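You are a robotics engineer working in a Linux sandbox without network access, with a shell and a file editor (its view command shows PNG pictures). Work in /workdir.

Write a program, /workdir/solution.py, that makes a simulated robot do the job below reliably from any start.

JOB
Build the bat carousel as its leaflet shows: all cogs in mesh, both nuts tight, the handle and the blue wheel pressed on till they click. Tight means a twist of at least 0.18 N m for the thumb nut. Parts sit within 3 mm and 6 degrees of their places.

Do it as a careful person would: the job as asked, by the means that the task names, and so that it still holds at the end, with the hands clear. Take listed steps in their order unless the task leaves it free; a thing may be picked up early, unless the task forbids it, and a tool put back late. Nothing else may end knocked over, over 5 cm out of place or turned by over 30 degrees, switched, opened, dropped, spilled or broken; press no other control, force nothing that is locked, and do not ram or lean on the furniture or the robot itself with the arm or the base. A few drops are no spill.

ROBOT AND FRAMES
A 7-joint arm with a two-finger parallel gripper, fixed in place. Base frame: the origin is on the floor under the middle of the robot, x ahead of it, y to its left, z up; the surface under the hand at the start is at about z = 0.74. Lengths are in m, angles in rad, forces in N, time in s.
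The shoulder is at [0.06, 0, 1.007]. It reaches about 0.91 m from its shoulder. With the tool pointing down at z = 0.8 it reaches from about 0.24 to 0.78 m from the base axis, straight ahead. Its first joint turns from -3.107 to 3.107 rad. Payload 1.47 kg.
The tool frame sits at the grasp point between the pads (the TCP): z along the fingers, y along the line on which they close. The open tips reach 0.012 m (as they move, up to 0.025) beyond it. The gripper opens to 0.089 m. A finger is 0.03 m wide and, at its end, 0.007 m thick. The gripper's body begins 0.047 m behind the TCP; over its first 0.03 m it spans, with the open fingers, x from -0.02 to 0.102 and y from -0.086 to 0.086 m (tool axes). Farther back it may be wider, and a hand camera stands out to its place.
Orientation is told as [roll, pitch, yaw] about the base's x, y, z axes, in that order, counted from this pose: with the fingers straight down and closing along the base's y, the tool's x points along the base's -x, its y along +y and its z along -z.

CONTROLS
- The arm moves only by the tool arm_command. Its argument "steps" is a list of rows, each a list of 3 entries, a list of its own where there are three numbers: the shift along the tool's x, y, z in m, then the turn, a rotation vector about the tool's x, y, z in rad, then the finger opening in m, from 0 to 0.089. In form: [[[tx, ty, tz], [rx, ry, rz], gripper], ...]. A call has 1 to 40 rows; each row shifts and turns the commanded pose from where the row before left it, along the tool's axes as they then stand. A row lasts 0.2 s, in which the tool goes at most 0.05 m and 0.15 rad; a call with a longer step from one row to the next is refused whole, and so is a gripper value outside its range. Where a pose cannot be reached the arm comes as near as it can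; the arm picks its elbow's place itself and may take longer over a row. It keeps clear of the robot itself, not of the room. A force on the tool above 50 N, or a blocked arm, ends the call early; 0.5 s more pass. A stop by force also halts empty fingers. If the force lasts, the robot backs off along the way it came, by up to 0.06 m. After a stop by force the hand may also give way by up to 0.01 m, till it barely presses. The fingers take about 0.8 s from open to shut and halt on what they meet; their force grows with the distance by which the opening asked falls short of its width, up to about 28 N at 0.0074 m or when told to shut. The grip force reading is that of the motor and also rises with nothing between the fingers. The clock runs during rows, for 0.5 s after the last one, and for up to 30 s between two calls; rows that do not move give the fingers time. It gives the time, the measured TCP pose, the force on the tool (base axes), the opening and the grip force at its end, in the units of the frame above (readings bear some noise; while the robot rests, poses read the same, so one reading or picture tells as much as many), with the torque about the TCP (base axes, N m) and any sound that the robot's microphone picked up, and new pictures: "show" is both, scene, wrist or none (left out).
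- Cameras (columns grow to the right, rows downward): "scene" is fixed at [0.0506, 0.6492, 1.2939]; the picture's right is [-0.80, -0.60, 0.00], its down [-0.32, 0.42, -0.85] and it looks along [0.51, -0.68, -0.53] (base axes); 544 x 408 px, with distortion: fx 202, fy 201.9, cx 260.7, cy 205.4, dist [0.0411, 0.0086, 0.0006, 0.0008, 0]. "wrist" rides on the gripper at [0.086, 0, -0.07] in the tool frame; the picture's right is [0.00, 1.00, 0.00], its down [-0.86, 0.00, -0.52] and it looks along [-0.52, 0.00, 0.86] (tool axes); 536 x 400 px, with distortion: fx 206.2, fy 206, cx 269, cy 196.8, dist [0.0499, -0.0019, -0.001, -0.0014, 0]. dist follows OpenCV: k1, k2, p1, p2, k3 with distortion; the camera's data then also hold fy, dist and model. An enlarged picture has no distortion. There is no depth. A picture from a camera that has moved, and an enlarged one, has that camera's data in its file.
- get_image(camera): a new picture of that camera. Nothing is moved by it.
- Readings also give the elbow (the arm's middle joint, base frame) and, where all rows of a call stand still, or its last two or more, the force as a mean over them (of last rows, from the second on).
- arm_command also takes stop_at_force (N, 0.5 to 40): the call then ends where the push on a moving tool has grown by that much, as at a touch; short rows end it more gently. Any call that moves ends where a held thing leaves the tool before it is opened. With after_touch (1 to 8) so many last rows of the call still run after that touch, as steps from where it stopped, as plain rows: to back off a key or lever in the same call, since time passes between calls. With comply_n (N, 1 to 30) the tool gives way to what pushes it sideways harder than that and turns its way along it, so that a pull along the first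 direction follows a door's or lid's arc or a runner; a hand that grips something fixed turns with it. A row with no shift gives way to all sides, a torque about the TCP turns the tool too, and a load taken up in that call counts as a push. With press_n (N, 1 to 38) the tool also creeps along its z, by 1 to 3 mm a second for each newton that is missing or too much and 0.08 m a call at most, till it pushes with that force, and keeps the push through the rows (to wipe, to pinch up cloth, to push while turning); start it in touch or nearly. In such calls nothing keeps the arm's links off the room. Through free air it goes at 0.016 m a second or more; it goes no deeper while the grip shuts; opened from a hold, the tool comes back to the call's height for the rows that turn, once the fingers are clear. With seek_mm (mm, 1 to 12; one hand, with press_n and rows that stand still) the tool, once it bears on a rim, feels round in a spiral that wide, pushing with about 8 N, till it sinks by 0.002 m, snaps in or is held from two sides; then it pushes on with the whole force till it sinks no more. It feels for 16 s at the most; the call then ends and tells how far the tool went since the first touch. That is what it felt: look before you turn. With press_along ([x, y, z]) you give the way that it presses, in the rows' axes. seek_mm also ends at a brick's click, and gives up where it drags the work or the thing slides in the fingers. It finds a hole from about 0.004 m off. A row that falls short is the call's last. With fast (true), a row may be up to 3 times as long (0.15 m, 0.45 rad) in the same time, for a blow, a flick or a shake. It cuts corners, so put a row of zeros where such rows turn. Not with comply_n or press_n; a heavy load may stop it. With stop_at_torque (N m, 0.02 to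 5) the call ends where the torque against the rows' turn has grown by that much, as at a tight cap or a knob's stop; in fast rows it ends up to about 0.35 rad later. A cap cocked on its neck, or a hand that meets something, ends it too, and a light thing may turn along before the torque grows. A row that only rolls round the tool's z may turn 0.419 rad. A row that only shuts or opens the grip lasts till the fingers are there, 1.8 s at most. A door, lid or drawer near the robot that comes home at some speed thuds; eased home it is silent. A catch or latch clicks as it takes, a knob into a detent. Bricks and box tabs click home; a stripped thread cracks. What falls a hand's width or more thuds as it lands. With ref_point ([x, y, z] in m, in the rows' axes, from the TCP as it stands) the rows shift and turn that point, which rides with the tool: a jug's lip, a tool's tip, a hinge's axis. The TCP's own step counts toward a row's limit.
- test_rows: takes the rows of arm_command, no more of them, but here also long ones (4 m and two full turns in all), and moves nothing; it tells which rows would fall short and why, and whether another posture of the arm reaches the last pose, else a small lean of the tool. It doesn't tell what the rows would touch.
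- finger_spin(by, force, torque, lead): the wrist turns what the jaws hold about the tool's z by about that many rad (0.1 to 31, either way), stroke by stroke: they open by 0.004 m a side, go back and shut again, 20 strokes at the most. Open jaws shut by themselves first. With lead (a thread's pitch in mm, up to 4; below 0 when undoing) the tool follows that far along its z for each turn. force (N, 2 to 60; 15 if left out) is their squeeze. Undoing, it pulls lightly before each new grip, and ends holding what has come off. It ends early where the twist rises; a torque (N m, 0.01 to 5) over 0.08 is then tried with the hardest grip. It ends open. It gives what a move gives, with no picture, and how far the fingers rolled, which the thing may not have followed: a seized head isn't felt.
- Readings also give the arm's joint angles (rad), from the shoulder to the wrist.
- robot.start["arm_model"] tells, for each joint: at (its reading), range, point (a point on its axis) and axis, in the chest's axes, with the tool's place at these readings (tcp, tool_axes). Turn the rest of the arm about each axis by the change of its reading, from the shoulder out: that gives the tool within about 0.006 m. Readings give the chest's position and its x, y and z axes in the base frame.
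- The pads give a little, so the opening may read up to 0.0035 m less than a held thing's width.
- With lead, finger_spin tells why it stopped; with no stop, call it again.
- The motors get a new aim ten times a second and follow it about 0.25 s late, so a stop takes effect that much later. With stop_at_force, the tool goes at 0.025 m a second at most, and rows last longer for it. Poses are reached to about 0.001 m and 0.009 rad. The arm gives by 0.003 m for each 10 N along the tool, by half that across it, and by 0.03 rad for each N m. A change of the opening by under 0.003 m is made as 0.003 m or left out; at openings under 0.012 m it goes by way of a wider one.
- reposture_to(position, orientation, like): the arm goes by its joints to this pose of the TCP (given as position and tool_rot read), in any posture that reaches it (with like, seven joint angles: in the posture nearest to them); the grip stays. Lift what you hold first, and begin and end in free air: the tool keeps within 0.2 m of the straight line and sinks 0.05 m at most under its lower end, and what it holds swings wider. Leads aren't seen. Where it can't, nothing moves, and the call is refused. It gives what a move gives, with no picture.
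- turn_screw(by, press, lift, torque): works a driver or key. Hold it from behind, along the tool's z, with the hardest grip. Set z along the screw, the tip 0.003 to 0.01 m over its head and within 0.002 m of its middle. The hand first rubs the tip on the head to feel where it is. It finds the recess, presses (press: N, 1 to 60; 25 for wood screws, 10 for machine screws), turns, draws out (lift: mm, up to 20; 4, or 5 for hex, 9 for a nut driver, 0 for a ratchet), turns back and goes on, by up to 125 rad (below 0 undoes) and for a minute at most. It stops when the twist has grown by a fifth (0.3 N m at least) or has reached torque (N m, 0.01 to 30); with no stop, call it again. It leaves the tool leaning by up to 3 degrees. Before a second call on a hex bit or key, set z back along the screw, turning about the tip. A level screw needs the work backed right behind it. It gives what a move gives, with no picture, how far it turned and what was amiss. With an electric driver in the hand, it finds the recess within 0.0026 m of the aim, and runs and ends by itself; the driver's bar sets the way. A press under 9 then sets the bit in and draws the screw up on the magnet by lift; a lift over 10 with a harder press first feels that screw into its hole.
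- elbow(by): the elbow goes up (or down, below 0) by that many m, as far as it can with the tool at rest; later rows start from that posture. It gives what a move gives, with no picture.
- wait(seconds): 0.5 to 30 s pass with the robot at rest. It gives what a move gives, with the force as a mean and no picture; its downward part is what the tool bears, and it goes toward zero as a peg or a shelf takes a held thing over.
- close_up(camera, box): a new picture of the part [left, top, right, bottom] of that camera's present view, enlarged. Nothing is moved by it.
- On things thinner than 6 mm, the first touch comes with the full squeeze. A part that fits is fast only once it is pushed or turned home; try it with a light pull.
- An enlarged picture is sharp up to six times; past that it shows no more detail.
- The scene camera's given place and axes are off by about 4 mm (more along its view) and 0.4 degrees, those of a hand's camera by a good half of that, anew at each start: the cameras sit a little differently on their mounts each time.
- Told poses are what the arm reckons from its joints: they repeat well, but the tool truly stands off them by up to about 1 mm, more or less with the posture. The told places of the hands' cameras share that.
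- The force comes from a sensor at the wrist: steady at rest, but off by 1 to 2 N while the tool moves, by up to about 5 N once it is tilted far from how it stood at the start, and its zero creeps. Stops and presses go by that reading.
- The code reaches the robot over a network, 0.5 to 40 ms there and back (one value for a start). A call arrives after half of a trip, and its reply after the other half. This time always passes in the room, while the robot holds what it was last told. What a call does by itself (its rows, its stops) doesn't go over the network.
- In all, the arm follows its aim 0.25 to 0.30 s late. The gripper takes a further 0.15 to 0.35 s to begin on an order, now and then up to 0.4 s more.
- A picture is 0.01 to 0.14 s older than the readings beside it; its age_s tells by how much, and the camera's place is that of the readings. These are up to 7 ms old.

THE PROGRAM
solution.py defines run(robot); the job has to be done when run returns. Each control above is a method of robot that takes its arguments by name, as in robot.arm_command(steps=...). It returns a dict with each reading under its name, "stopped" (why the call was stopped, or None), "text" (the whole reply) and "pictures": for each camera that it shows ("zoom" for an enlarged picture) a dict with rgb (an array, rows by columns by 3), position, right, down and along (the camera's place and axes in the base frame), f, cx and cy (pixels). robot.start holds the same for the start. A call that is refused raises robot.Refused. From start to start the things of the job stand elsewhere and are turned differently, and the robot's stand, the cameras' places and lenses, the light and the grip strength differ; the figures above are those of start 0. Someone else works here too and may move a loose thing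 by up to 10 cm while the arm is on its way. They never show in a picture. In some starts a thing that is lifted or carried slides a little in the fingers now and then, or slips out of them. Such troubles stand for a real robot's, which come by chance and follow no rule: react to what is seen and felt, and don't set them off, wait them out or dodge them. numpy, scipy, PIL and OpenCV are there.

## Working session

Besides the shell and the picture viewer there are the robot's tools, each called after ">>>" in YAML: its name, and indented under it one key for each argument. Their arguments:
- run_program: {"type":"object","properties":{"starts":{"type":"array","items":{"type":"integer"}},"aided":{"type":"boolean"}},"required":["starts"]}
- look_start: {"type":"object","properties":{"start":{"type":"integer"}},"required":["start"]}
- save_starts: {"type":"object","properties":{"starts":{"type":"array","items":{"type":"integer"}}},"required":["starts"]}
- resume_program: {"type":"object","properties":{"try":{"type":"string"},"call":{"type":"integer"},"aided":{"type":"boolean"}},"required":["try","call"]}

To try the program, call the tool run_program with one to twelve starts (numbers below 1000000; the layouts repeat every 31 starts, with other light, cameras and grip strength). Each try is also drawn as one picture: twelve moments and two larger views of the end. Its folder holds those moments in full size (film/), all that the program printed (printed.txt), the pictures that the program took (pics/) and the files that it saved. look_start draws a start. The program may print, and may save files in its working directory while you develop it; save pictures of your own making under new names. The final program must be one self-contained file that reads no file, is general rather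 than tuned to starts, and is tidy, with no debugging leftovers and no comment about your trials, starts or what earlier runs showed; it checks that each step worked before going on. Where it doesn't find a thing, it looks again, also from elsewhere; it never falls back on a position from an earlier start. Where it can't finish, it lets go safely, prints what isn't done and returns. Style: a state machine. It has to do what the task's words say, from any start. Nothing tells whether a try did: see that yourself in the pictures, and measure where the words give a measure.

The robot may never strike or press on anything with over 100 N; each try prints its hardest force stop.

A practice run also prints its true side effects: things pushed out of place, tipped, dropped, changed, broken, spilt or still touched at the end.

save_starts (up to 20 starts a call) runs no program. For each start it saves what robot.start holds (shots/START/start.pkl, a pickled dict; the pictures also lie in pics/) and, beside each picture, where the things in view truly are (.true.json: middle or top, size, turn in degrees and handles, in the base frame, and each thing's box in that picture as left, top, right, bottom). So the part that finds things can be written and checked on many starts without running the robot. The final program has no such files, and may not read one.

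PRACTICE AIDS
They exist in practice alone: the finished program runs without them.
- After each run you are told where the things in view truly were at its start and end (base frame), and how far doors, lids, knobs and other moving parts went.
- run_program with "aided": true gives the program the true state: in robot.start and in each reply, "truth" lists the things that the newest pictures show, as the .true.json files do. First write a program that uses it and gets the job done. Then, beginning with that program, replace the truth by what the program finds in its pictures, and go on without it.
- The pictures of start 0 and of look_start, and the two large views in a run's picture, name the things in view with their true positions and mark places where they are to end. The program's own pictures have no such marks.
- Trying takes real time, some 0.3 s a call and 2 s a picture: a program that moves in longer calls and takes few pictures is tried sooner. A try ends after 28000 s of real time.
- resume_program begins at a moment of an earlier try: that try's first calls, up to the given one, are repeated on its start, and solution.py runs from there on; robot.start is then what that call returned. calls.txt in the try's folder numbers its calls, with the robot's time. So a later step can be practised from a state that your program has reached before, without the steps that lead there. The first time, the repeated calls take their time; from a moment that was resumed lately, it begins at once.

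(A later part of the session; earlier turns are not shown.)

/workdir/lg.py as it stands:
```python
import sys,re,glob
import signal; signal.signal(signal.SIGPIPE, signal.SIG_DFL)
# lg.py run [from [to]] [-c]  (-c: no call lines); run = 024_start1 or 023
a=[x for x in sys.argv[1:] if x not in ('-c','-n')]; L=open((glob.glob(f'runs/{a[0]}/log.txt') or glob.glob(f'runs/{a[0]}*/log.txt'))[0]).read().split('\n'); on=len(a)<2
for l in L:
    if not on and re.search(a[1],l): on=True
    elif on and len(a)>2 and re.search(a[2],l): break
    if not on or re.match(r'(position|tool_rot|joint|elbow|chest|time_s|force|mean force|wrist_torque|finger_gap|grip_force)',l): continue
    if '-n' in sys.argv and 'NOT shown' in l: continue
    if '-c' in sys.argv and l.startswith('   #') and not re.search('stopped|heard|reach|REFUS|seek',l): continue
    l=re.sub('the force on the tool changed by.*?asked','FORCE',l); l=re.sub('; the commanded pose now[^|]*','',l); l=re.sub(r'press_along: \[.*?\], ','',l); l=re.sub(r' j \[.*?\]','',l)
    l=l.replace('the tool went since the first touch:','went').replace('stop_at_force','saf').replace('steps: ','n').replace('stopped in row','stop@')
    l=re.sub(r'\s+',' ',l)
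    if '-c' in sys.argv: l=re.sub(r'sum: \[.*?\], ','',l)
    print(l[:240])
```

```bash
cd /workdir; ls; wc -l src/*; python3 lg.py 032_start146 | head -150
```

```text
D0.pkl
base.py
build.sh
cam0.pkl
data
dev.py
dev_collect.py
dev_log.py
dev_run.py
e1.py
ed.py
fitdev.py
kin.py
lg.py
meas.py
meas2.py
mont.py
pics
runs
shots
solution.py
src
src_bak1
src_bak2
st.py
start0
t_bat.py
t_bat2.py
t_cal.py
t_col.py
t_cover.py
t_d1.py
t_dbg.py
t_fall.py
t_fits.py
t_leaf.py
t_mount.py
t_plan.py
t_search.py
t_survey.py
t_tiles.py
t_way.py
tab.py
tab2.py
tab3.py
v
vt.py
x_bat.py
x_cfg.py
x_drop.py
x_leaf.py
x_nut.py
x_press.py
x_step.py
x_stock.py
   188 src/10_geom.py
   123 src/15_models.py
   172 src/20_arm.py
   128 src/25_world.py
   214 src/30_vision.py
   242 src/35_plan.py
   211 src/40_eye.py
   192 src/50_scout.py
   120 src/60_seats.py
   511 src/70_job.py
  2101 total
== survey (after call 0)
 #1 reposture_to {position: [0.5782, 0.0454, 1.05], orientation: [0.0, 0.0, 1.6581], like: [0.0868, 0.1397, -0.0, 1.6341, 0.0001, 1.3676, 1.5708]} -> [0.5784, 0.0458, 1.0502] F [0.0, -0.2, -0.3] gap 0.0887 
 #2 arm {n19, sum: [544.6, 18.3, 0.8], g: 89.0} -> [0.3585, -0.4261, 1.0479] F [0.0, 0.1, -0.1] gap 0.0887 
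 #5 arm {n9, sum: [-182.4, 5.6, -2.2], g: 89.0} -> [0.4859, -0.2975, 1.0508] F [-0.1, 0.0, 0.1] gap 0.0887 
 #8 arm {n10, sum: [-181.7, 5.7, 0.6], g: 89.0} -> [0.5621, -0.1336, 1.0507] F [-0.1, -0.1, 0.0] gap 0.0887 
 #11 arm {n9, sum: [-181.4, 4.8, 0.9], g: 89.0} -> [0.5782, 0.0467, 1.0501] F [0.0, -0.1, 0.0] gap 0.0887 
 #14 arm {n10, sum: [-180.9, 5.0, -0.1], g: 89.0} -> [0.5308, 0.2203, 1.0507] F [0.1, -0.1, 0.0] gap 0.0887 
 #17 arm {n9, sum: [-181.2, 4.4, 0.6], g: 89.0} -> [0.4282, 0.3682, 1.0499] F [0.1, -0.1, 0.0] gap 0.0887 
 #20 arm {n10, sum: [-181.9, 4.7, -0.1], g: 89.0} -> [0.2794, 0.4722, 1.0512] F [0.0, 0.0, -0.1] gap 0.0887 
 #23 arm {n21, sum: [475.5, -8.8, 58.0], g: 89.0} -> [0.5422, 0.1079, 0.9261] F [-0.7, 0.0, 0.5] gap 0.0887 
 #26 arm {n10, sum: [-32.3, 53.8, 6.8], g: 89.0} -> [0.4896, 0.1421, 0.9144] F [-0.8, -0.3, 1.0] gap 0.0887 
 #29 arm {n14, sum: [1.1, 25.6, 0.1], g: 89.0} -> [0.471, 0.1224, 0.9044] F [-0.6, -0.3, 0.9] gap 0.0887 
 #32 arm {n10, sum: [87.1, -0.3, -9.9], g: 89.0} -> [0.5581, 0.1225, 0.9286] F [0.1, 0.3, -0.3] gap 0.0887 
 #35 arm {n15, sum: [9.2, 32.4, -0.9], g: 89.0} -> [0.5879, 0.1022, 0.9183] F [0.4, 0.3, -0.3] gap 0.0887 
 #38 arm {n9, sum: [33.4, -45.5, -3.0], g: 89.0} -> [0.5437, 0.137, 0.9289] F [0.5, 0.2, -0.3] gap 0.0887 
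 #41 arm {n12, sum: [-64.1, 110.9, 7.1], g: 89.0} -> [0.6647, 0.0888, 0.9215] F [-0.6, 0.1, 0.6] gap 0.0887 
 #43 arm {n29, sum: [6.6, 7.3, -0.4], g: 89.0} -> [0.6787, 0.0781, 0.919] F [-0.3, 0.2, 0.2] gap 0.0887 
 shown bridge [0.6 125.2 -12.2] tilt 2.2 head -0.0 0.80/1395 pic 44 true [-1, 0, 0] tilt 0 yaw -0
 #45 arm {n33, sum: [20.7, 130.7, -74.0], g: 89.0} -> [0.7276, -0.2006, 0.9344] F [-0.6, -0.2, 0.7] gap 0.0887 
 #47 arm {n31, sum: [-3.6, 7.1, -0.4], g: 89.0} -> [0.7193, -0.2138, 0.9301] F [-0.7, -0.1, 0.5] gap 0.0887 
 shown wheel [301.0 205.0 -21.8] tilt 0.0 head 113.9 0.77/770 pic 48 true [-1, 0, 0] tilt 0 yaw -0
 #49 arm {n38, sum: [-2.0, -65.7, 24.7], g: 89.0} -> [0.711, -0.0534, 0.932] F [-0.2, 0.0, 0.0] gap 0.0887 
 #51 arm {n34, sum: [-13.8, 8.4, 0.3], g: 89.0} -> [0.6859, -0.0815, 0.9283] F [-0.5, 0.0, 0.3] gap 0.0887 
 shown bat [160.9 149.3 -21.4] tilt 0.0 head -0.1 0.68/267 pic 52 true [0, 1, -1] tilt 0 yaw -0
 #53 arm {n33, sum: [6.3, 18.0, -12.1], g: 89.0} -> [0.7041, -0.124, 0.9326] F [-0.5, 0.1, 0.0] gap 0.0887 
 #55 arm {n34, sum: [-9.2, 9.0, 0.4], g: 89.0} -> [0.6845, -0.1462, 0.9278] F [-0.6, 0.0, 0.5] gap 0.0887 
 shown bat [226.9 149.1 -21.5] tilt 0.0 head -0.2 0.68/272 pic 56 true [0, 0, -1] tilt 0 yaw -0
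 #57 arm {n33, sum: [6.5, 17.2, -13.1], g: 89.0} -> [0.6967, -0.1899, 0.9318] F [-0.3, 0.0, 0.3] gap 0.0887 
 #59 arm {n33, sum: [-11.6, 7.5, 0.0], g: 89.0} -> [0.6722, -0.2073, 0.9278] F [-0.5, 0.0, 0.6] gap 0.0887 
 shown bat [292.9 148.8 -21.3] tilt 0.0 head -0.1 0.67/280 pic 60 true [0, 0, -1] tilt 0 yaw -0
 #61 arm {n40, sum: [75.2, -314.2, 159.6], g: 89.0} -> [0.7026, 0.3837, 0.9127] F [-0.8, -0.1, 0.5] gap 0.0887 
 #62 arm {n6, sum: [27.6, 15.3, 9.1], g: 89.0} -> [0.6895, 0.4142, 0.9117] F [-0.8, -0.1, 0.6] gap 0.0887 
 #64 arm {n31, sum: [-2.8, 5.9, 0.3], g: 89.0} -> [0.6942, 0.4011, 0.9083] F [-0.9, -0.1, 0.6] gap 0.0887 
 square [0.19 0.4 0.56 0.32]
 shown orange cog [-336.8 161.0 -23.3] tilt 15.9 head 53.7 0.59/1076 pic 65 true [0, 1, -1] tilt 16 yaw -179
 #66 arm {n34, sum: [-33.1, 104.0, -66.3], g: 89.0} -> [0.7353, 0.1546, 0.9183] F [-0.5, 0.0, 0.2] gap 0.0887 
 #68 arm {n32, sum: [-4.4, 8.3, 0.6], g: 89.0} -> [0.7346, 0.1347, 0.9135] F [-0.7, -0.1, 0.4] gap 0.0887 
 square [0.22 0.62 0.09]
 shown purple cog [-58.3 194.1 -21.1] tilt 0.0 head 141.6 0.60/842 pic 69 true [-1, 0, -1] tilt 0 yaw 90
 #70 arm {n40, sum: [12.7, -145.2, 64.2], g: 89.0} -> [0.5501, 0.4412, 0.9158] F [-0.1, 0.1, -0.2] gap 0.0887 
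 #71 arm {n4, sum: [2.7, 2.3, 0.5], g: 89.0} -> [0.5468, 0.4429, 0.9156] F [0.1, -0.1, -0.4] gap 0.0887 
 #73 arm {n34, sum: [-13.9, 7.7, 1.8], g: 89.0} -> [0.5488, 0.4077, 0.9096] F [-0.4, -0.1, 0.3] gap 0.0887 
 shown green cog [-324.0 -16.1 -20.8] tilt 0.0 head 87.8 0.62/853 pic 74 true [-1, 0, -1] tilt 0 yaw 154
 #75 arm {n21, sum: [242.3, 417.1, -82.7], g: 89.0} -> [0.4969, -0.1412, 0.9123] F [-0.1, -0.2, 0.3] gap 0.0887 
 #77 arm {n16, sum: [47.2, 35.0, 2.8], g: 89.0} -> [0.5064, -0.2047, 0.9105] F [-0.7, -0.1, 0.6] gap 0.0887 
 #78 elbow {by: 0.1} -> [0.5064, -0.2045, 0.9106] F [-0.7, 0.0, 0.7] gap 0.0887 out of reach, approached as far as the arm can: row 1
 shown nut [286.5 -17.1 -21.7] tilt 0.0 head 89.0 0.74/295 pic 79 true [-1, 1, 0] tilt 0 yaw -90
 #80 arm {n19, sum: [-133.4, -29.4, -8.2], g: 89.0} -> [0.4448, -0.074, 0.9134] F [-0.1, -0.1, 0.1] gap 0.0887 
 #82 arm {n17, sum: [47.6, 48.1, 3.4], g: 89.0} -> [0.4516, -0.1445, 0.9096] F [-0.8, -0.1, 0.6] gap 0.0887 
 #83 elbow {by: 0.1} -> [0.4517, -0.1445, 0.9097] F [-0.8, -0.1, 0.6] gap 0.0887 out of reach, approached as far as the arm can: row 1
 shown nut [219.3 -74.8 -22.2] tilt 0.0 head 88.2 0.71/301 pic 84 true [-1, 1, 0] tilt 0 yaw 60
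 #85 arm {n34, sum: [243.0, -30.3, 56.3], g: 89.0} -> [0.7357, 0.0635, 0.915] F [-0.7, -0.3, 0.4] gap 0.0887 
 #87 arm {n32, sum: [-4.4, 8.8, -0.3], g: 89.0} -> [0.7322, 0.0423, 0.9107] F [-0.8, -0.1, 0.6] gap 0.0887 
 #88 elbow {by: 0.1} -> [0.7324, 0.0422, 0.9104] F [-0.8, -0.3, 0.5] gap 0.0887 out of reach, approached as far as the arm can: row 1
 shown handle [52.2 193.6 -12.2] tilt 90.0 head 146.0 0.64/423 pic 89 true [-1, 0, -1] tilt 90 yaw 174
 #90 arm {n34, sum: [-185.4, -133.1, 52.5], g: 89.0} -> [0.4821, 0.2709, 0.9161] F [-0.6, -0.2, 0.4] gap 0.0887 
 #92 arm {n20, sum: [-4.6, 14.0, 0.5], g: 89.0} -> [0.4888, 0.2542, 0.9119] F [-0.7, -0.1, 0.5] gap 0.0887 
 shown white cog [-178.2 -70.5 -21.5] tilt 0.0 head 86.9 0.70/626 pic 93 true [-1, 0, -1] tilt 0 yaw 36
 #94 arm {n30, sum: [140.4, 9.3, 20.8], g: 89.0} -> [0.6049, 0.4376, 0.9252] F [-0.5, -0.3, 0.3] gap 0.0887 
 #96 arm {n32, sum: [0.7, 9.3, 0.1], g: 89.0} -> [0.6215, 0.4244, 0.9209] F [-0.4, -0.4, 0.3] gap 0.0887 
 shown spacer [-339.3 63.3 -21.5] tilt 90.0 head 85.1 0.59/223 pic 97 true [-1, 0, -2] tilt 90 yaw 1
 #98 arm {n34, sum: [-0.9, 91.6, -52.1], g: 89.0} -> [0.73, 0.234, 0.9244] F [-0.7, -0.4, 0.4] gap 0.0887 
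 #100 arm {n32, sum: [-2.4, 8.4, -0.6], g: 89.0} -> [0.7352, 0.2159, 0.9208] F [-0.7, -0.3, 0.4] gap 0.0887 
 shown spacer [-138.2 190.2 -21.6] tilt 0.0 head 92.2 0.72/221 pic 101 true [0, 0, -1] tilt 0 yaw 125
== choose (call 101) orange cog direct=True w10 open24 cost 2.49 lean 20->30 tip [ 0. 4. 29.07] cpu 6.4
== pick orange cog (after call 101)
 #102 arm {n28, sum: [-107.3, -161.6, 111.2], g: 23.9} -> [0.6848, 0.4591, 0.841] F [-0.9, -0.5, 0.8] gap 0.0236 
 shown orange cog [-337.0 160.8 -23.2] tilt 16.0 head 53.9 0.62/424 pic 103 true [0, 0, -1] tilt 16 yaw -179
 #104 arm {n5, sum: [0.2, 0.3, 14.8], g: 23.9} -> [0.6899, 0.4607, 0.8274] F [-1.0, -0.5, 0.8] gap 0.0236 
 #105 arm {n13, saf: 5, sum: [0.1, -0.3, 30.1], g: 23.9} -> [0.6985, 0.4651, 0.7996] F [-0.9, -0.4, 0.9] gap 0.0236 
 #106 arm {n2, sum: [0.0, 0.0, 0.0], g: 0.0} -> [0.6985, 0.4651, 0.7997] F [-1.0, -0.3, 0.9] gap 0.0095 
 #107 arm {n4, saf: 12, sum: [4.3, 2.5, -14.1], g: 0.0} -> [0.6986, 0.4656, 0.8142] F [-0.8, -0.4, 0.6] gap 0.0095 
 #108 arm {n6, sum: [10.1, 5.8, -33.0], g: 0.0} -> [0.6989, 0.4652, 0.8492] F [-1.1, -0.5, 0.5] gap 0.0095 
grip kept [-0.42 -0.23 0.01] [ 0.02 -0.12 0.02]
 shown orange cog [-337.0 161.2 26.7] tilt 16.1 head 53.8 0.63/292 pic 109 true [0, 0, -1] tilt 16 yaw -179
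== put_on orange cog (after call 109)
 #110 arm {n20, sum: [-304.5, -32.7, -128.0], g: 0.0} -> [0.5449, 0.1695, 0.8709] F [-1.4, -0.4, 1.1] gap 0.0095 
grip kept [ 0.01 -0.01 -0.02] [-0.02 0.12 -0. ]
 shown orange cog [-57.7 1.1 48.0] tilt 0.1 head 90.1 0.66/292 pic 111 true [-1, 0, 0] tilt 1 yaw 180
site change [0.2 0.33 0.01] -0.13 [ 0.58 449.06] False
 #113 arm {n6, sum: [-10.3, -0.8, 18.2], g: 0.0} -> [0.5445, 0.169, 0.8496] F [-1.4, -0.4, 1.0] gap 0.0095 
 #114 arm {n1, sum: [-2.3, -0.2, 4.8], g: 0.0} -> [0.5436, 0.1703, 0.8444] F [-1.5, 0.0, 1.0] gap 0.0095 
 #115 arm {n20, saf: 4, sum: [-11.8, 0.0, 20.3], g: 0.0} -> [0.5439, 0.1698, 0.824] F [-1.6, -0.4, 1.7] gap 0.0095 stop@ 19: FORCE
 left 0.03
 #116 arm {n2, sum: [0.0, 0.0, 0.0], g: 15.9} -> [0.5439, 0.1698, 0.824] F [-1.4, -0.3, 1.2] gap 0.0157 
 #117 arm {n8, sum: [0.0, -0.0, -45.0], g: 15.9} -> [0.5435, 0.148, 0.8632] F [-1.5, -0.2, 1.3] gap 0.0157 
== check orange cog (after call 117)
 shown orange cog [-57.7 -0.1 3.8] tilt 0.4 head 89.9 0.64/401 pic 118 true [-1, 0, -3] tilt 0 yaw 180
== find orange cog (after call 118)
 #119 arm {n7, sum: [42.8, -2.5, -91.0], g: 89.0} -> [0.5414, 0.15, 0.9641] F [-0.7, -0.2, 0.4] gap 0.0887 
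 #121 arm {n20, sum: [1.8, 14.2, -0.2], g: 89.0} -> [0.5503, 0.1333, 0.9599] F [-0.6, -0.2, 0.5] gap 0.0887 
 square [0.58 0.26 0.12 0.29]
 shown orange cog [-57.3 0.1 2.0] tilt 0.0 head -89.9 0.63/1041 pic 122 true [-1, 0, -1] tilt 0 yaw -0
== choose (call 122) white cog direct=True w16 open30 cost 0.67 lean 0->0 tip [ 0. 0. 10.6] cpu 2.2
== pick white cog (after call 122)
 #123 arm {n21, sum: [-84.2, -128.8, 150.7], g: 29.9} -> [0.4729, 0.2994, 0.8306] F [-0.1, -0.2, 0.1] gap 0.0304 
 shown white cog [-178.3 -70.9 -21.5] tilt 0.2 head 87.1 0.78/296 pic 124 true [-1, -1, -1] tilt 0 yaw 36
 #125 arm {n5, sum: [-0.2, 0.0, 15.1], g: 29.9} -> [0.4721, 0.2994, 0.8158] F [-0.3, -0.1, 0.1] gap 0.0304 
 #126 arm {n13, saf: 5, sum: [0.3, 0.3, 30.1], g: 29.9} -> [0.4725, 0.2988, 0.7853] F [-0.2, -0.3, 0.2] gap 0.0304 
 #127 arm {n2, sum: [0.0, 0.0, 0.0], g: 3.9} -> [0.4724, 0.2989, 0.7854] F [-0.2, -0.2, 0.2] gap 0.0157 
 #128 arm {n4, saf: 12, sum: [-0.0, 0.0, -15.0], g: 3.9} -> [0.4724, 0.2997, 0.8008] F [-0.2, -0.1, -0.1] gap 0.0157 
 #129 arm {n6, sum: [-0.0, 0.1, -35.0], g: 3.9} -> [0.4731, 0.2992, 0.8358] F [-0.3, -0.2, -0.1] gap 0.0157 
grip kept [-0.05 -0.3 0.02] [-0.27 -0.22 -0.15]
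 shown white cog [-178.9 -70.6 29.0] tilt 0.5 head 87.2 0.70/189 pic 130 true [-1, 0, -1] tilt 0 yaw 36
== put_on white cog (after call 130)
 #131 arm {n14, sum: [-58.8, 165.9, -18.3], g: 3.9} -> [0.5437, 0.1394, 0.8544] F [-0.2, -0.1, 0.1] gap 0.0157 
grip kept [-0.04 -0.02 0.02] [ 0.29 -0.34 0.33]
 shown white cog [-18.9 -0.4 47.6] tilt 0.3 head 89.3 0.59/188 pic 132 true [-1, 0, -1] tilt 1 yaw 36
site change [ 0.17 -0.28 -0.02] -0.25 [5.7000e-01 8.3125e+02] False
base change [-0.44 0.74 -0.07] -359.75 [ 0.71 499.78]
 #135 arm {n6, sum: [-0.5, 1.2, 20.4], g: 3.9} -> [0.5442, 0.1374, 0.8342] F [-0.3, -0.2, 0.0] gap 0.0157 
 #136 arm {n1, sum: [0.2, -0.3, 5.6], g: 3.9} -> [0.5437, 0.1381, 0.8282] F [-0.3, -0.2, -0.1] gap 0.0157 
 #137 arm {n20, saf: 4, sum: [-0.1, 0.0, 23.5], g: 3.9} -> [0.5439, 0.1382, 0.8086] F [-0.4, -0.2, 0.3] gap 0.0157 stop@ 20: FORCE
 left 0.65
 #138 arm {n2, sum: [0.0, 0.0, 0.0], g: 21.9} -> [0.5439, 0.1382, 0.8086] F [-0.2, -0.1, 0.1] gap 0.0216 
 #139 arm {n8, sum: [0.0, 0.0, -45.0], g: 21.9} -> [0.5439, 0.1385, 0.8537] F [-0.2, -0.1, -0.1] gap 0.0216 
== check white cog (after call 139)
 shown white cog [-18.7 -0.0 1.9] tilt 0.3 head 89.9 0.75/280 pic 140 true [-1, -1, -1] tilt 0 yaw 35
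== choose (call 140) green cog direct=True w16 open30 cost 0.55 lean 0->0 tip [0. 0. 9.4] cpu 3.1
== pick green cog (after call 140)
 #141 arm {n18, sum: [200.6, -232.2, 24.8], g: 29.9} -> [0.5272, 0.4444, 0.8294] F [-0.2, -0.1, 0.1] gap 0.0295 
 shown green cog [-324.6 -18.4 -20.9] tilt 0.1 head 88.3 0.76/425 pic 142 true [-1, -1, -1] tilt 0 yaw 154
 #143 arm {n5, sum: [0.3, -0.9, 14.6], g: 29.9} -> [0.5267, 0.4456, 0.8147] F [-0.4, -0.2, 0.1] gap 0.0295 
 #144 arm {n12, saf: 5, sum: [-0.1, 0.2, 30.0], g: 29.9} -> [0.5265, 0.4451, 0.7852] F [-0.3, 0.0, 0.1] gap 0.0295 
 #145 arm {n2, sum: [0.0, 0.0, 0.0], g: 3.9} -> [0.5264, 0.4452, 0.7851] F [-0.2, -0.1, 0.1] gap 0.0151 
 #146 arm {n4, saf: 12, sum: [0.0, 0.0, -15.0], g: 3.9} -> [0.5269, 0.445, 0.8004] F [-0.2, -0.1, 0.1] gap 0.0151 
 #147 arm {n6, sum: [0.0, 0.1, -35.0], g: 3.9} -> [0.5264, 0.4451, 0.8346] F [-0.3, -0.1, -0.3] gap 0.0151 
grip kept [-0.39 -0.34 0.07] [ 0.27 -1.59 -0.02]
 shown green cog [-324.6 -19.0 28.4] tilt 1.3 head 88.3 0.65/283 pic 148 true [0, -1, -1] tilt 0 yaw 154
== put_on green cog (after call 148)
 #149 arm {n19, sum: [-146.2, 312.5, -18.9], g: 3.9} -> [0.5434, 0.1019, 0.8528] F [-0.2, -0.1, 0.0] gap 0.0151 
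grip kept [0. 0.04 0.07] [ 0.07 0.14 -0.08]
 shown green cog [18.7 -0.1 46.4] tilt 0.1 head 51.5 0.66/281 pic 150 true [-1, 0, -1] tilt 1 yaw 154
site change [ 0.13 0.08 -0.01] 0.14 [5.6000e-01 7.2361e+02] False
base change [ 0.29 -0.81 -0.02] -0.15 [ 0.75 290.02]
 #153 arm {n5, sum: [-0.2, -0.6, 19.3], g: 3.9} -> [0.5437, 0.1029, 0.8342] F [-0.1, -0.2, -0.1] gap 0.0151 
 #154 arm {n1, sum: [-0.2, 0.2, 5.9], g: 3.9} -> [0.544, 0.102, 0.8278] F [-0.3, -0.2, 0.2] gap 0.0151 
 #155 arm {n20, saf: 4, sum: [-0.5, -0.1, 23.5], g: 3.9} -> [0.5437, 0.1022, 0.8078] F [-0.5, 0.0, 0.6] gap 0.0151 stop@ 20: FORCE
 left 0.34
 #156 arm {n2, sum: [0.0, 0.0, 0.0], g: 21.9} -> [0.5437, 0.1022, 0.8078] F [-0.2, -0.1, 0.2] gap 0.022 
 #157 arm {n8, sum: [0.0, 0.0, -45.0], g: 21.9} -> [0.5429, 0.1026, 0.8531] F [-0.2, 0.0, 0.0] gap 0.022 
== check green cog (after call 157)
 shown green cog [18.5 0.1 1.1] tilt 0.2 head 52.7 0.80/419 pic 158 true [-1, 0, 0] tilt 0 yaw 154
== choose (call 158) purple cog direct=True w10 open24 cost 0.07 lean 0->0 tip [ 0. 0. 24.4] cpu 5.1
== pick purple cog (after call 158)
 #159 arm {n12, sum: [207.7, -6.5, 10.8], g: 23.9} -> [0.738, 0.1792, 0.8441] F [-0.1, -0.1, 0.3] gap 0.022 
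 shown purple cog [-59.0 193.4 -21.1] tilt 0.4 head 141.9 0.68/425 pic 160 true [-1, 0, -1] tilt 0 yaw 90
 #161 arm {n5, sum: [0.8, -0.8, 14.4], g: 23.9} -> [0.7377, 0.1803, 0.8296] F [-0.1, -0.1, 0.0] gap 0.022 
 #162 arm {n12, saf: 5, sum: [0.1, 0.2, 29.9], g: 23.9} -> [0.7377, 0.1802, 0.7995] F [-0.2, -0.2, 0.0] gap 0.022 
 #163 arm {n2, sum: [0.0, 0.0, 0.0], g: 0.0} -> [0.7378, 0.1802, 0.7997] F [-0.1, -0.2, 0.2] gap 0.0101 
```

```bash
cd /workdir; cat src/10_geom.py src/15_models.py src/20_arm.py
```

```text
import collections
import dataclasses
import enum
import functools
import itertools
import math

import cv2
import numpy as np
from scipy.spatial import ConvexHull, cKDTree
from scipy.spatial.transform import Rotation

MM = 0.001
DEG = math.pi / 180
X, Y, Z = np.eye(3)
DOWN = np.diag([-1.0, 1.0, -1.0])       # the tool's axes at roll = pitch = yaw = 0


# ---------------------------------------------------------------- geometry

def unit(v):
    return v / (np.linalg.norm(v, axis=-1, keepdims=True) + 1e-15)


def turn(vector):
    """Rotation matrix of a rotation vector."""
    return Rotation.from_rotvec(vector).as_matrix()


def turn_of(matrix):
    return Rotation.from_matrix(matrix).as_rotvec()


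def angle(a, b):
    return math.acos(np.clip(unit(a) @ unit(b), -1, 1))


def swing(a, b):
    """The shortest rotation that takes direction a to direction b."""
    axis = np.cross(a, b)
    if np.linalg.norm(axis) < 1e-9:
        axis = np.cross(a, X if abs(a[0]) < 0.9 else Y)
    return turn(unit(axis) * angle(a, b))


def wrap(value, period=2 * math.pi):
    return (value + period / 2) % period - period / 2


class Pose:
    """A frame: its origin p and its axes, the columns of R."""

    def __init__(self, p=(0, 0, 0), R=np.eye(3)):
        self.p, self.R = np.array(p, float), np.array(R, float)

    def __call__(self, points):
        return np.asarray(points) @ self.R.T + self.p

    def __matmul__(self, other):
        return Pose(self(other.p), self.R @ other.R)

    def inverse(self):
        return Pose(-self.p @ self.R, self.R.T)

    def local(self, points):
        return (np.asarray(points) - self.p) @ self.R

    def shifted(self, by):
        return Pose(self.p + by, self.R)

    def spun(self, by):
        """The same frame, turned about its own z."""
        return Pose(self.p, self.R @ turn(Z * by))

    @property
    def axis(self):
        return self.R[:, 2]

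    @property
    def tilt(self):
        return angle(self.axis, Z)

    @property
    def heading(self):
        R = swing(self.axis, Z) @ self.R
        return math.atan2(R[1, 0], R[0, 0])


def turned(a, b):
    """The angle between the axes of two poses."""
    return np.linalg.norm(turn_of(a.R.T @ b.R))


def blend(a, b, share):
    return Pose(a.p + share * (b.p - a.p), a.R @ turn(share * turn_of(a.R.T @ b.R)))


def lathe(profile, sides=32, at=(0, 0, 0), phase=0.0):
    """A solid from (radius, height) pairs that run out along the foot, up, and in along the top."""
    a = phase + np.arange(sides) * 2 * math.pi / sides
    return np.array([np.c_[r * np.cos(a), r * np.sin(a), np.full(sides, z)] for r, z in profile]) + at


def rod(r, z0, z1, **shape):
    return lathe([(0, z0), (r, z0), (r, z1), (0, z1)], **shape)


def tube(bore, r, z0, z1, **shape):
    return lathe([(bore, z0), (r, z0), (r, z1), (bore, z1)], **shape)


def prism(outline, z0, z1, hub=None):
    """A solid from a counter-clockwise outline, all of which is in sight of hub."""
    outline = np.array(outline, float)
    core = np.broadcast_to(outline.mean(0) if hub is None else hub, outline.shape)
    rings = ((core, z0), (outline, z0), (outline, z1), (core, z1))
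    return np.array([np.c_[ring, np.full(len(ring), z)] for ring, z in rings])


def block(x0, x1, y0, y1, z0, z1):
    return prism([(x0, y0), (x1, y0), (x1, y1), (x0, y1)], z0, z1)


class Mesh:
    """Solids (given in mm) as faces that hide things and as points on the edges that a camera may see."""

    def __init__(self, solids, spacing=1.0):
        quads, ends, faces, inner, count = [], [], [], [], 0
        for solid in solids:
            a = solid * MM
            b = np.roll(a, -1, 1)
            quads.append(np.stack([a, b, np.roll(b, -1, 0), np.roll(a, -1, 0)], 2).reshape(-1, 4, 3))
            core = np.linalg.norm(np.cross(a, b).sum(1), axis=1) < 1e-9
            inner.append(np.repeat(core & np.roll(core, -1), a.shape[1]))
            index = count + np.arange(a.shape[0] * a.shape[1]).reshape(a.shape[:2])
            count += index.size
            for other, way in ((b, 0), (np.roll(a, -1, 0), 1)):
                ends.append(np.stack([a, other], 2).reshape(-1, 2, 3))
                faces.append(np.stack([index, np.roll(index, 1, way)], 2).reshape(-1, 2))
        self.quads, ends, faces = np.concatenate(quads), np.concatenate(ends), np.concatenate(faces)
        across = np.cross(self.quads[:, 2] - self.quads[:, 0], self.quads[:, 3] - self.quads[:, 1])
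        self.areas = np.linalg.norm(across, axis=1) / 2 * ~np.concatenate(inner)
        self.normals = unit(across) * (self.areas > 1e-12)[:, None]
        self.offsets = np.sum(self.normals * self.quads[:, 0], 1)
        length = np.linalg.norm(ends[:, 1] - ends[:, 0], axis=1)
        bend = np.sum(self.normals[faces[:, 0]] * self.normals[faces[:, 1]], 1)
        real = (length > 0.2 * MM) & (bend < 0.9999) & (self.areas[faces].min(1) > 1e-12)
        pieces = np.where(real, np.maximum(1, np.round(length / (spacing * MM))), 0).astype(int)
        edge = np.repeat(np.arange(len(ends)), pieces)
        along = (np.arange(len(edge)) - (np.cumsum(pieces) - pieces)[edge] + 0.5) / pieces[edge]
        self.points = ends[edge, 0] + along[:, None] * (ends[edge, 1] - ends[edge, 0])
        self.tangents = unit(ends[edge, 1] - ends[edge, 0])
        self.lengths = length[edge] / pieces[edge]
        self.faces = faces[edge]
        self.crease = bend[edge] < math.cos(33 * DEG)
        self.corners = np.unique(self.quads.reshape(-1, 3).round(5), axis=0)
        self.middle = (self.corners.min(0) + self.corners.max(0)) / 2
        self.radius = np.linalg.norm(self.corners - self.middle, axis=1).max()

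    def surface(self, spacing):
        """Points spread over all faces, about spacing apart."""
        points = []
        for a, b, c, d in self.quads[self.areas > 1e-12]:
            u = np.linspace(0, 1, 2 + int(max(math.dist(a, b), math.dist(d, c)) / spacing))[:, None, None]
            v = np.linspace(0, 1, 2 + int(max(math.dist(a, d), math.dist(b, c)) / spacing))[None, :, None]
            points.append(((a + u * (b - a)) * (1 - v) + (d + u * (c - d)) * v).reshape(-1, 3))
        points = np.concatenate(points)
        return points[np.unique(np.round(points / (0.7 * spacing)), axis=0, return_index=True)[1]]

    def hides(self, points, eye):
        """Which points lie behind this mesh, seen from eye (all in the mesh's frame)."""
        front = self.normals @ eye - self.offsets > 1e-9
        corners = (self.quads[front] - eye).astype(np.float32)
        rays = (points - eye).astype(np.float32)
        hit = points @ self.normals[front].T - self.offsets[front] < -0.1 * MM
        for k in range(4):
            hit &= rays @ np.cross(corners[:, k], corners[:, (k + 1) % 4]).T <= 0
        return hit.any(1)

    def edges(self, eye, most=None):
        """Indices of the edge points that can be seen from eye, and which of them are outline."""
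        front = (self.normals @ eye - self.offsets > 0)[self.faces]
        outline = front[:, 0] != front[:, 1]
        index = np.flatnonzero(outline | (self.crease & front[:, 0]))
        if most and len(index) > most:
            index = index[(np.arange(most) * len(index) / most).astype(int)]
        index = index[~self.hides(self.points[index], eye)]
        return index, outline[index]


# ---------------------------------------------------------------- the kit (sizes in mm)
# The site frame lies in the middle of the plinth's top: x runs along the pins, from the orange
# cog's to the purple cog's, and y runs away from the robot. A part's frame lies in its foot.

PINS = {"orange cog": -57.6, "white cog": -18.2, "green cog": 18.2, "purple cog": 57.6}
TEETH = {"orange cog": 16, "white cog": 10, "green cog": 14, "purple cog": 12}
STUDS = (-105.0, 105.0)
WASHER, PIN_TOP, STUD_TOP = 1.2, 19.2, 45.0
BOARD_TOP, TABLE_TOP = -21.8, -30.8
BAT_HOLDERS = ((160, 150), (226, 150), (292, 150))
WHEEL_HOLES = [90 * DEG, 210 * DEG, 330 * DEG]
WHEEL_HOLE_RADIUS = 21.5
LEAFLET_LEAN = 61.5 * DEG


def mark(r, z, x=0.0, y=0.0, **shape):
    """A hole's rim or a painted disc on a face."""
    return rod(r, z - 0.03, z + 0.03, at=(x, y, 0), **shape)


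def plinth_solids():
    solids = [block(-124.2, 124.2, -49.5, 49.5, -15, 0)]
    for x in PINS.values():
        solids.append(rod(6, 0, WASHER, at=(x, 0, 0)))
        solids.append(lathe([(0, 0), (3, 0), (3, 18), (1.8, PIN_TOP), (0, PIN_TOP)], at=(x, 0, 0)))
    for x in STUDS:
        solids.append(lathe([(0, 0), (4, 0), (4, 43.7), (3, STUD_TOP), (0, STUD_TOP)], at=(x, 0, 0)))
    return solids


def fixture_solids():
    """What is fixed to the board: bat holders, the wheel's holder, the bridge's rests, the plinth's guides."""
    def stand(x, y, half_x, half_y, height):
        return block(x - half_x, x + half_x, y - half_y, y + half_y, BOARD_TOP, BOARD_TOP + height)
    solids = [stand(x, y, 8.5, 8.5, 12) for x, y in BAT_HOLDERS]
    solids += [stand(280 + x, 55 + y, 14.6 - abs(x), 14.6 - abs(y), 12)
               for x, y in ((12.1, 0), (-12.1, 0), (0, 12.1), (0, -12.1))]
    solids += [stand(x, 125, 3, 23, 10) for x in (-70, 70)]
    return solids + [stand(x, y, 15, 15, 9) for x in (-116, 116) for y in (-41, 41)]


def leaflet_solids():
    return [block(-212, 212, 0, 303, -3, 0), block(-204, 204, 8, 270, -0.03, 0.03)]


def square_solid():
    return lathe([(0, 50), (4.97, 50), (4.97, 58.75), (3.25, 60), (0, 60)], 4, phase=45 * DEG)


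def cog_solids(teeth, shaft):
    pitch = 1.5 * teeth
    flank = [(pitch - 3.75, 1.65), (pitch, 1.9), (pitch + 2.6, 0.75)]
    tooth = np.array([(r, -w, 0) for r, w in flank] + [(r, w, 0) for r, w in flank[::-1]])
    outline = np.concatenate([tooth @ turn(Z * k * 2 * math.pi / teeth).T for k in range(teeth)])[:, :2]
    solids = [prism(outline, 0.15, 7.8), mark(3.4, 0.15)]
    if not shaft:
        return solids + [tube(3.4, 7.95, 7.8, 21.85)]
    return solids + [rod(7.95, 7.8, 21.85), rod(4.95, 21.85, 50), square_solid()]


def bat_solids():
    half = [(4.05, 31.6), (7.35, 29.8), (10.1, 34.3), (14.2, 32.15), (16.7, 37.6), (13.55, 43.95), (8.2, 45.45),
            (4.05, 39.55), (2.3, 39.9), (2, 44.7), (0.8, 42)]
    outline = np.array(half + [(-x, z) for x, z in half[::-1]])
    core = np.c_[np.clip(outline[:, 0], -13, 13), np.full(len(outline), 37.3)]
    rings = ((core, 2.35), (outline, 2.35), (outline, -2.35), (core, -2.35))
    wings = np.array([np.c_[ring[:, 0], np.full(len(ring), y), ring[:, 1]] for ring, y in rings])
    return [wings, rod(2.85, 0.1, 31.6)]


def handle_solids():
    knob = lathe([(0, 5.85), (6.5, 5.85), (6.5, 27.9), (4.4, 29.85), (0, 29.85)], at=(22.9, 0, 0))
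    return [rod(8.9, 0, 13.9), block(7.5, 27.5, -5.5, 5.5, 0, 5.85), knob, mark(5.6, 0, sides=4, phase=45 * DEG)]


def wheel_solids():
    holes = [mark(3.5, 37.85, WHEEL_HOLE_RADIUS * math.cos(a), WHEEL_HOLE_RADIUS * math.sin(a)) for a in WHEEL_HOLES]
    return [rod(29, 23.2, 37.85, sides=24), rod(8, 0, 23.2), mark(11, 37.85)] + holes


def bridge_solids():
    holes = [(6, PINS["orange cog"]), (6, PINS["purple cog"])] + [(4.8, x) for x in STUDS]
    return [block(-120, 120, -10.95, 10.95, 0.1, 7.85)] + [mark(r, z, x) for r, x in holes for z in (0.1, 7.85)]


SOLIDS = {
    "orange cog": cog_solids(16, True), "white cog": cog_solids(10, False),
    "green cog": cog_solids(14, False), "purple cog": cog_solids(12, True),
    "spacer": [tube(4.5, 8.95, 0.1, 24.85)], "bridge": bridge_solids(),
    "nut": [tube(4.5, 13.9, 4.8, 13.8, sides=12), tube(4, 8, 0, 4.8)],
    "handle": handle_solids(), "wheel": wheel_solids(), "bat": bat_solids(),
}
MESHES = {kind: Mesh(solids) for kind, solids in SOLIDS.items()}
SKETCHES = {kind: Mesh(solids, 2.0) for kind, solids in SOLIDS.items()}
CLOUDS = {kind: mesh.surface(3 * MM) for kind, mesh in MESHES.items()}
PLINTH, FIXTURES, LEAFLET = Mesh(plinth_solids()), Mesh(fixture_solids()), Mesh(leaflet_solids(), 3.0)
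SQUARE = Mesh([square_solid()], 0.5)
SHAFTS = {"handle": "orange cog", "wheel": "purple cog"}

# The parts in the order of the leaflet's steps.
KIT = ["orange cog", "white cog", "green cog", "purple cog", "spacer", "spacer", "bridge", "nut", "nut",
       "handle", "wheel", "bat", "bat", "bat"]

# The turn about its axis after which a part looks the same.
PERIODS = {**{kind: 360 / teeth for kind, teeth in TEETH.items()},
           "spacer": 15, "bridge": 180, "nut": 30, "handle": 360, "wheel": 120, "bat": 180}


class Thing:
    """A part of the kit and where it was last seen."""

    def __init__(self, kind, pose):
        self.kind, self.pose, self.mesh = kind, pose, MESHES[kind]

    @property
    def middle(self):
        return self.pose(self.mesh.middle)

    @property
    def cloud(self):
        return self.pose(CLOUDS[self.kind])


# ---------------------------------------------------------------- the arm

CAMERA_MOUNT = Pose((0.0857, 0.0, -0.0703), turn(Y * -31.2 * DEG) @ turn(Z * 90 * DEG))
WIDE_OPEN = 0.089


def tip_reach(opening):
    """How far the finger tips stand beyond the TCP; they swing on links 55 mm long."""
    return math.sqrt(0.055 ** 2 - ((opening - 0.0179) / 2) ** 2) - 0.030


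def tool_axes(heading, lean=(0, 0, 0)):
    """The tool turned about the vertical, then leaned by a rotation vector."""
    return turn(lean) @ turn(Z * heading) @ DOWN


class Kinematics:
    """The arm's joints, to tell which poses it reaches with its elbow up."""

    def __init__(self, start):
        model = start["arm_model"]
        chest = Pose(start["chest position"], np.array(start["chest axes"]).T)
        self.at = np.array(model["at"])
        self.low, self.high = np.array(model["range"]).T + [[0.12], [-0.12]]
        self.low[3] = 0.6               # short of the stretched elbow
        self.points = chest(model["point"])
        self.axes = unit(np.array(model["axis"]) @ chest.R.T)
        self.tool = Pose(chest(model["tcp"]), turn(turn_of(chest.R @ np.array(model["tool_axes"]).T)))
        self.shoulder = self.points[0]

    def bearing(self, point):
        return math.atan2(point[1] - self.shoulder[1], point[0] - self.shoulder[0])

    def forward(self, joints):
        """The tool's pose, and each joint's point and axis."""
        R, t, points, axes = np.eye(3), np.zeros(3), [], []
        for step, point, axis in zip(turn(self.axes * (joints - self.at)[:, None]), self.points, self.axes):
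            points.append(R @ point + t)
            axes.append(R @ axis)
            R, t = R @ step, t + R @ (point - step @ point)
        return Pose(t, R) @ self.tool, np.array(points), np.array(axes)

    def solve(self, goal, joints=None):
        """Joint angles for a tool pose, or None."""
        if joints is None:
            joints = np.array([self.bearing(goal.p), 0.2, 0, 1.8, 0, 1.2, 0])
            left = self.forward(joints)[0].R.T @ goal.R
            joints[6] = math.atan2(left[1, 0] - left[0, 1], left[0, 0] + left[1, 1])
        ease = np.array([1, 1, 0.2, 1, 1, 1, 1])
        for _ in range(25):
            joints = np.clip(joints, self.low, self.high)
            pose, points, axes = self.forward(joints)
            error = np.r_[goal.p - pose.p, 0.3 * turn_of(goal.R @ pose.R.T)]
            if np.linalg.norm(error) < 0.3 * MM:
                return joints
            jacobian = np.r_[np.cross(axes, pose.p - points).T, 0.3 * axes.T] * ease
            step = ease * (jacobian.T @ np.linalg.solve(jacobian @ jacobian.T + 1e-4 * np.eye(6), error))
            joints = joints + step * min(1, 0.5 / np.abs(step).max())
        return None


class Arm:
    """Moves the tool through poses given in the base frame."""

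    def __init__(self, robot):
        self.robot = robot
        self.kinematics = Kinematics(robot.start)
        self.reply = robot.start
        self.error = Pose()             # from the tool's pose as read to its pose as the camera has it
        self.aim = self.pose
        self.opening = min(self.gap, WIDE_OPEN)
        self.has_clicked = False        # set when a catch is heard to take

    @property
    def reading(self):
        return Pose(self.reply["position"], Rotation.from_euler("xyz", self.reply["tool_rot"]).as_matrix() @ DOWN)

    @property
    def pose(self):
        return self.reading @ self.error

    @property
    def gap(self):
        return self.reply["finger_gap"]

    @property
    def force(self):
        return np.array(self.reply["force"])

    @property
    def joints(self):
        return np.array(self.reply["joint angles"])

    def stands_at(self, pose):
        """Correct the readings by the tool's pose in a picture."""
        self.aim = self.aim @ self.pose.inverse() @ pose
        self.error = self.reading.inverse() @ pose

    def call(self, control, **arguments):
        """Any control that moves; afterwards the arm aims at where it stands."""
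        self.reply = getattr(self.robot, control)(**arguments)
        self.aim = self.pose
        self.has_clicked |= any(sound in str(self.reply.get("heard")) for sound in ("snap", "click"))
        return self.reply

    def between(self, start, goal, step=0.04):
        """Poses from start to goal, round the base; the tool turns the way that the last joint allows."""
        def polar(pose):
            bearing = self.kinematics.bearing(pose.p)
            axes = turn(-Z * bearing) @ pose.R
            lean = swing(-Z, axes[:, 2])
            flat = lean.T @ axes @ DOWN
            reach = math.dist(pose.p[:2], self.kinematics.shoulder[:2])
            return np.r_[bearing, reach, pose.p[2], turn_of(lean), math.atan2(-flat[1, 0], -flat[0, 0])]

        def cartesian(v):
            about = turn(Z * v[0])
            place = self.kinematics.shoulder * [1, 1, 0] + about @ [v[1], 0, v[2]]
            return Pose(place, about @ tool_axes(v[6] + math.pi, v[3:6]))

        a, b = polar(start), polar(goal)
        way = math.hypot((b[0] - a[0]) * max(a[1], b[1]), *(b - a)[1:3])
        turning = abs(b[6] - a[6] + b[0] - a[0]) + math.dist(a[3:6], b[3:6]) + abs(b[0] - a[0])
        count = max(1, math.ceil(way / step), math.ceil(turning / 0.14))
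        return [cartesian(v) for v in np.linspace(a, b, count + 1)[1:]]

    def follow(self, poses, opening=None, **options):
        """Go through the poses, a row each. Tells whether the arm got to the end without a stop."""
        if opening is not None:
            self.opening = float(np.clip(opening, 0, WIDE_OPEN))
        for first in range(0, len(poses), 40):
            rows, last = [], self.aim
            for pose in poses[first:first + 40]:
                step = last.inverse() @ pose
                rows.append([step.p.tolist(), turn_of(step.R).tolist(), self.opening])
                last = pose
            self.call("arm_command", steps=rows, **options)
            if self.reply["stopped"] or "out of reach" in self.reply["text"]:
                return False
            if "press_n" not in options:
                self.aim = last
        return True

    def glide(self, poses, opening=None):
        """Go through the poses in free air, come to rest, and learn how far the arm stands off its aim."""
        first, before, last = self.aim, ([self.aim] + poses)[-2], poses[-1]
        ease = [blend(before, last, share) for share in (0.6, 0.9)] if math.dist(before.p, last.p) > 5 * MM else []
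        if not self.follow(poses[:-1] + ease + [last] * 3, opening):
            return False
        self.aim = blend(last, self.pose, 1.0 if math.dist(first.p, last.p) > 0.07 else 0.5)
        return True

    def line(self, goal, step):
        """Poses on the straight way to a goal nearby."""
        count = math.ceil(max(math.dist(self.aim.p, goal.p) / step, turned(self.aim, goal) / 0.1, 1))
        return [blend(self.aim, goal, (k + 1) / count) for k in range(count)]

    def press(self, force, poses=None, **options):
        """Push down with a force, standing still or going through the poses."""
        self.follow(poses or [self.aim] * 2, press_n=force, press_along=(-Z @ self.aim.R).tolist(), **options)

    def set_opening(self, opening):
        self.follow([self.aim] * 2, opening)

    def reposture(self, goal):
        """Go to a pose by the joints, into the elbow-up posture."""
        joints = self.kinematics.solve(goal)
        like = {} if joints is None else {"like": joints.tolist()}
        orientation = Rotation.from_matrix(goal.R @ DOWN).as_euler("xyz")
        self.call("reposture_to", position=goal.p.tolist(), orientation=orientation.tolist(), **like)
```

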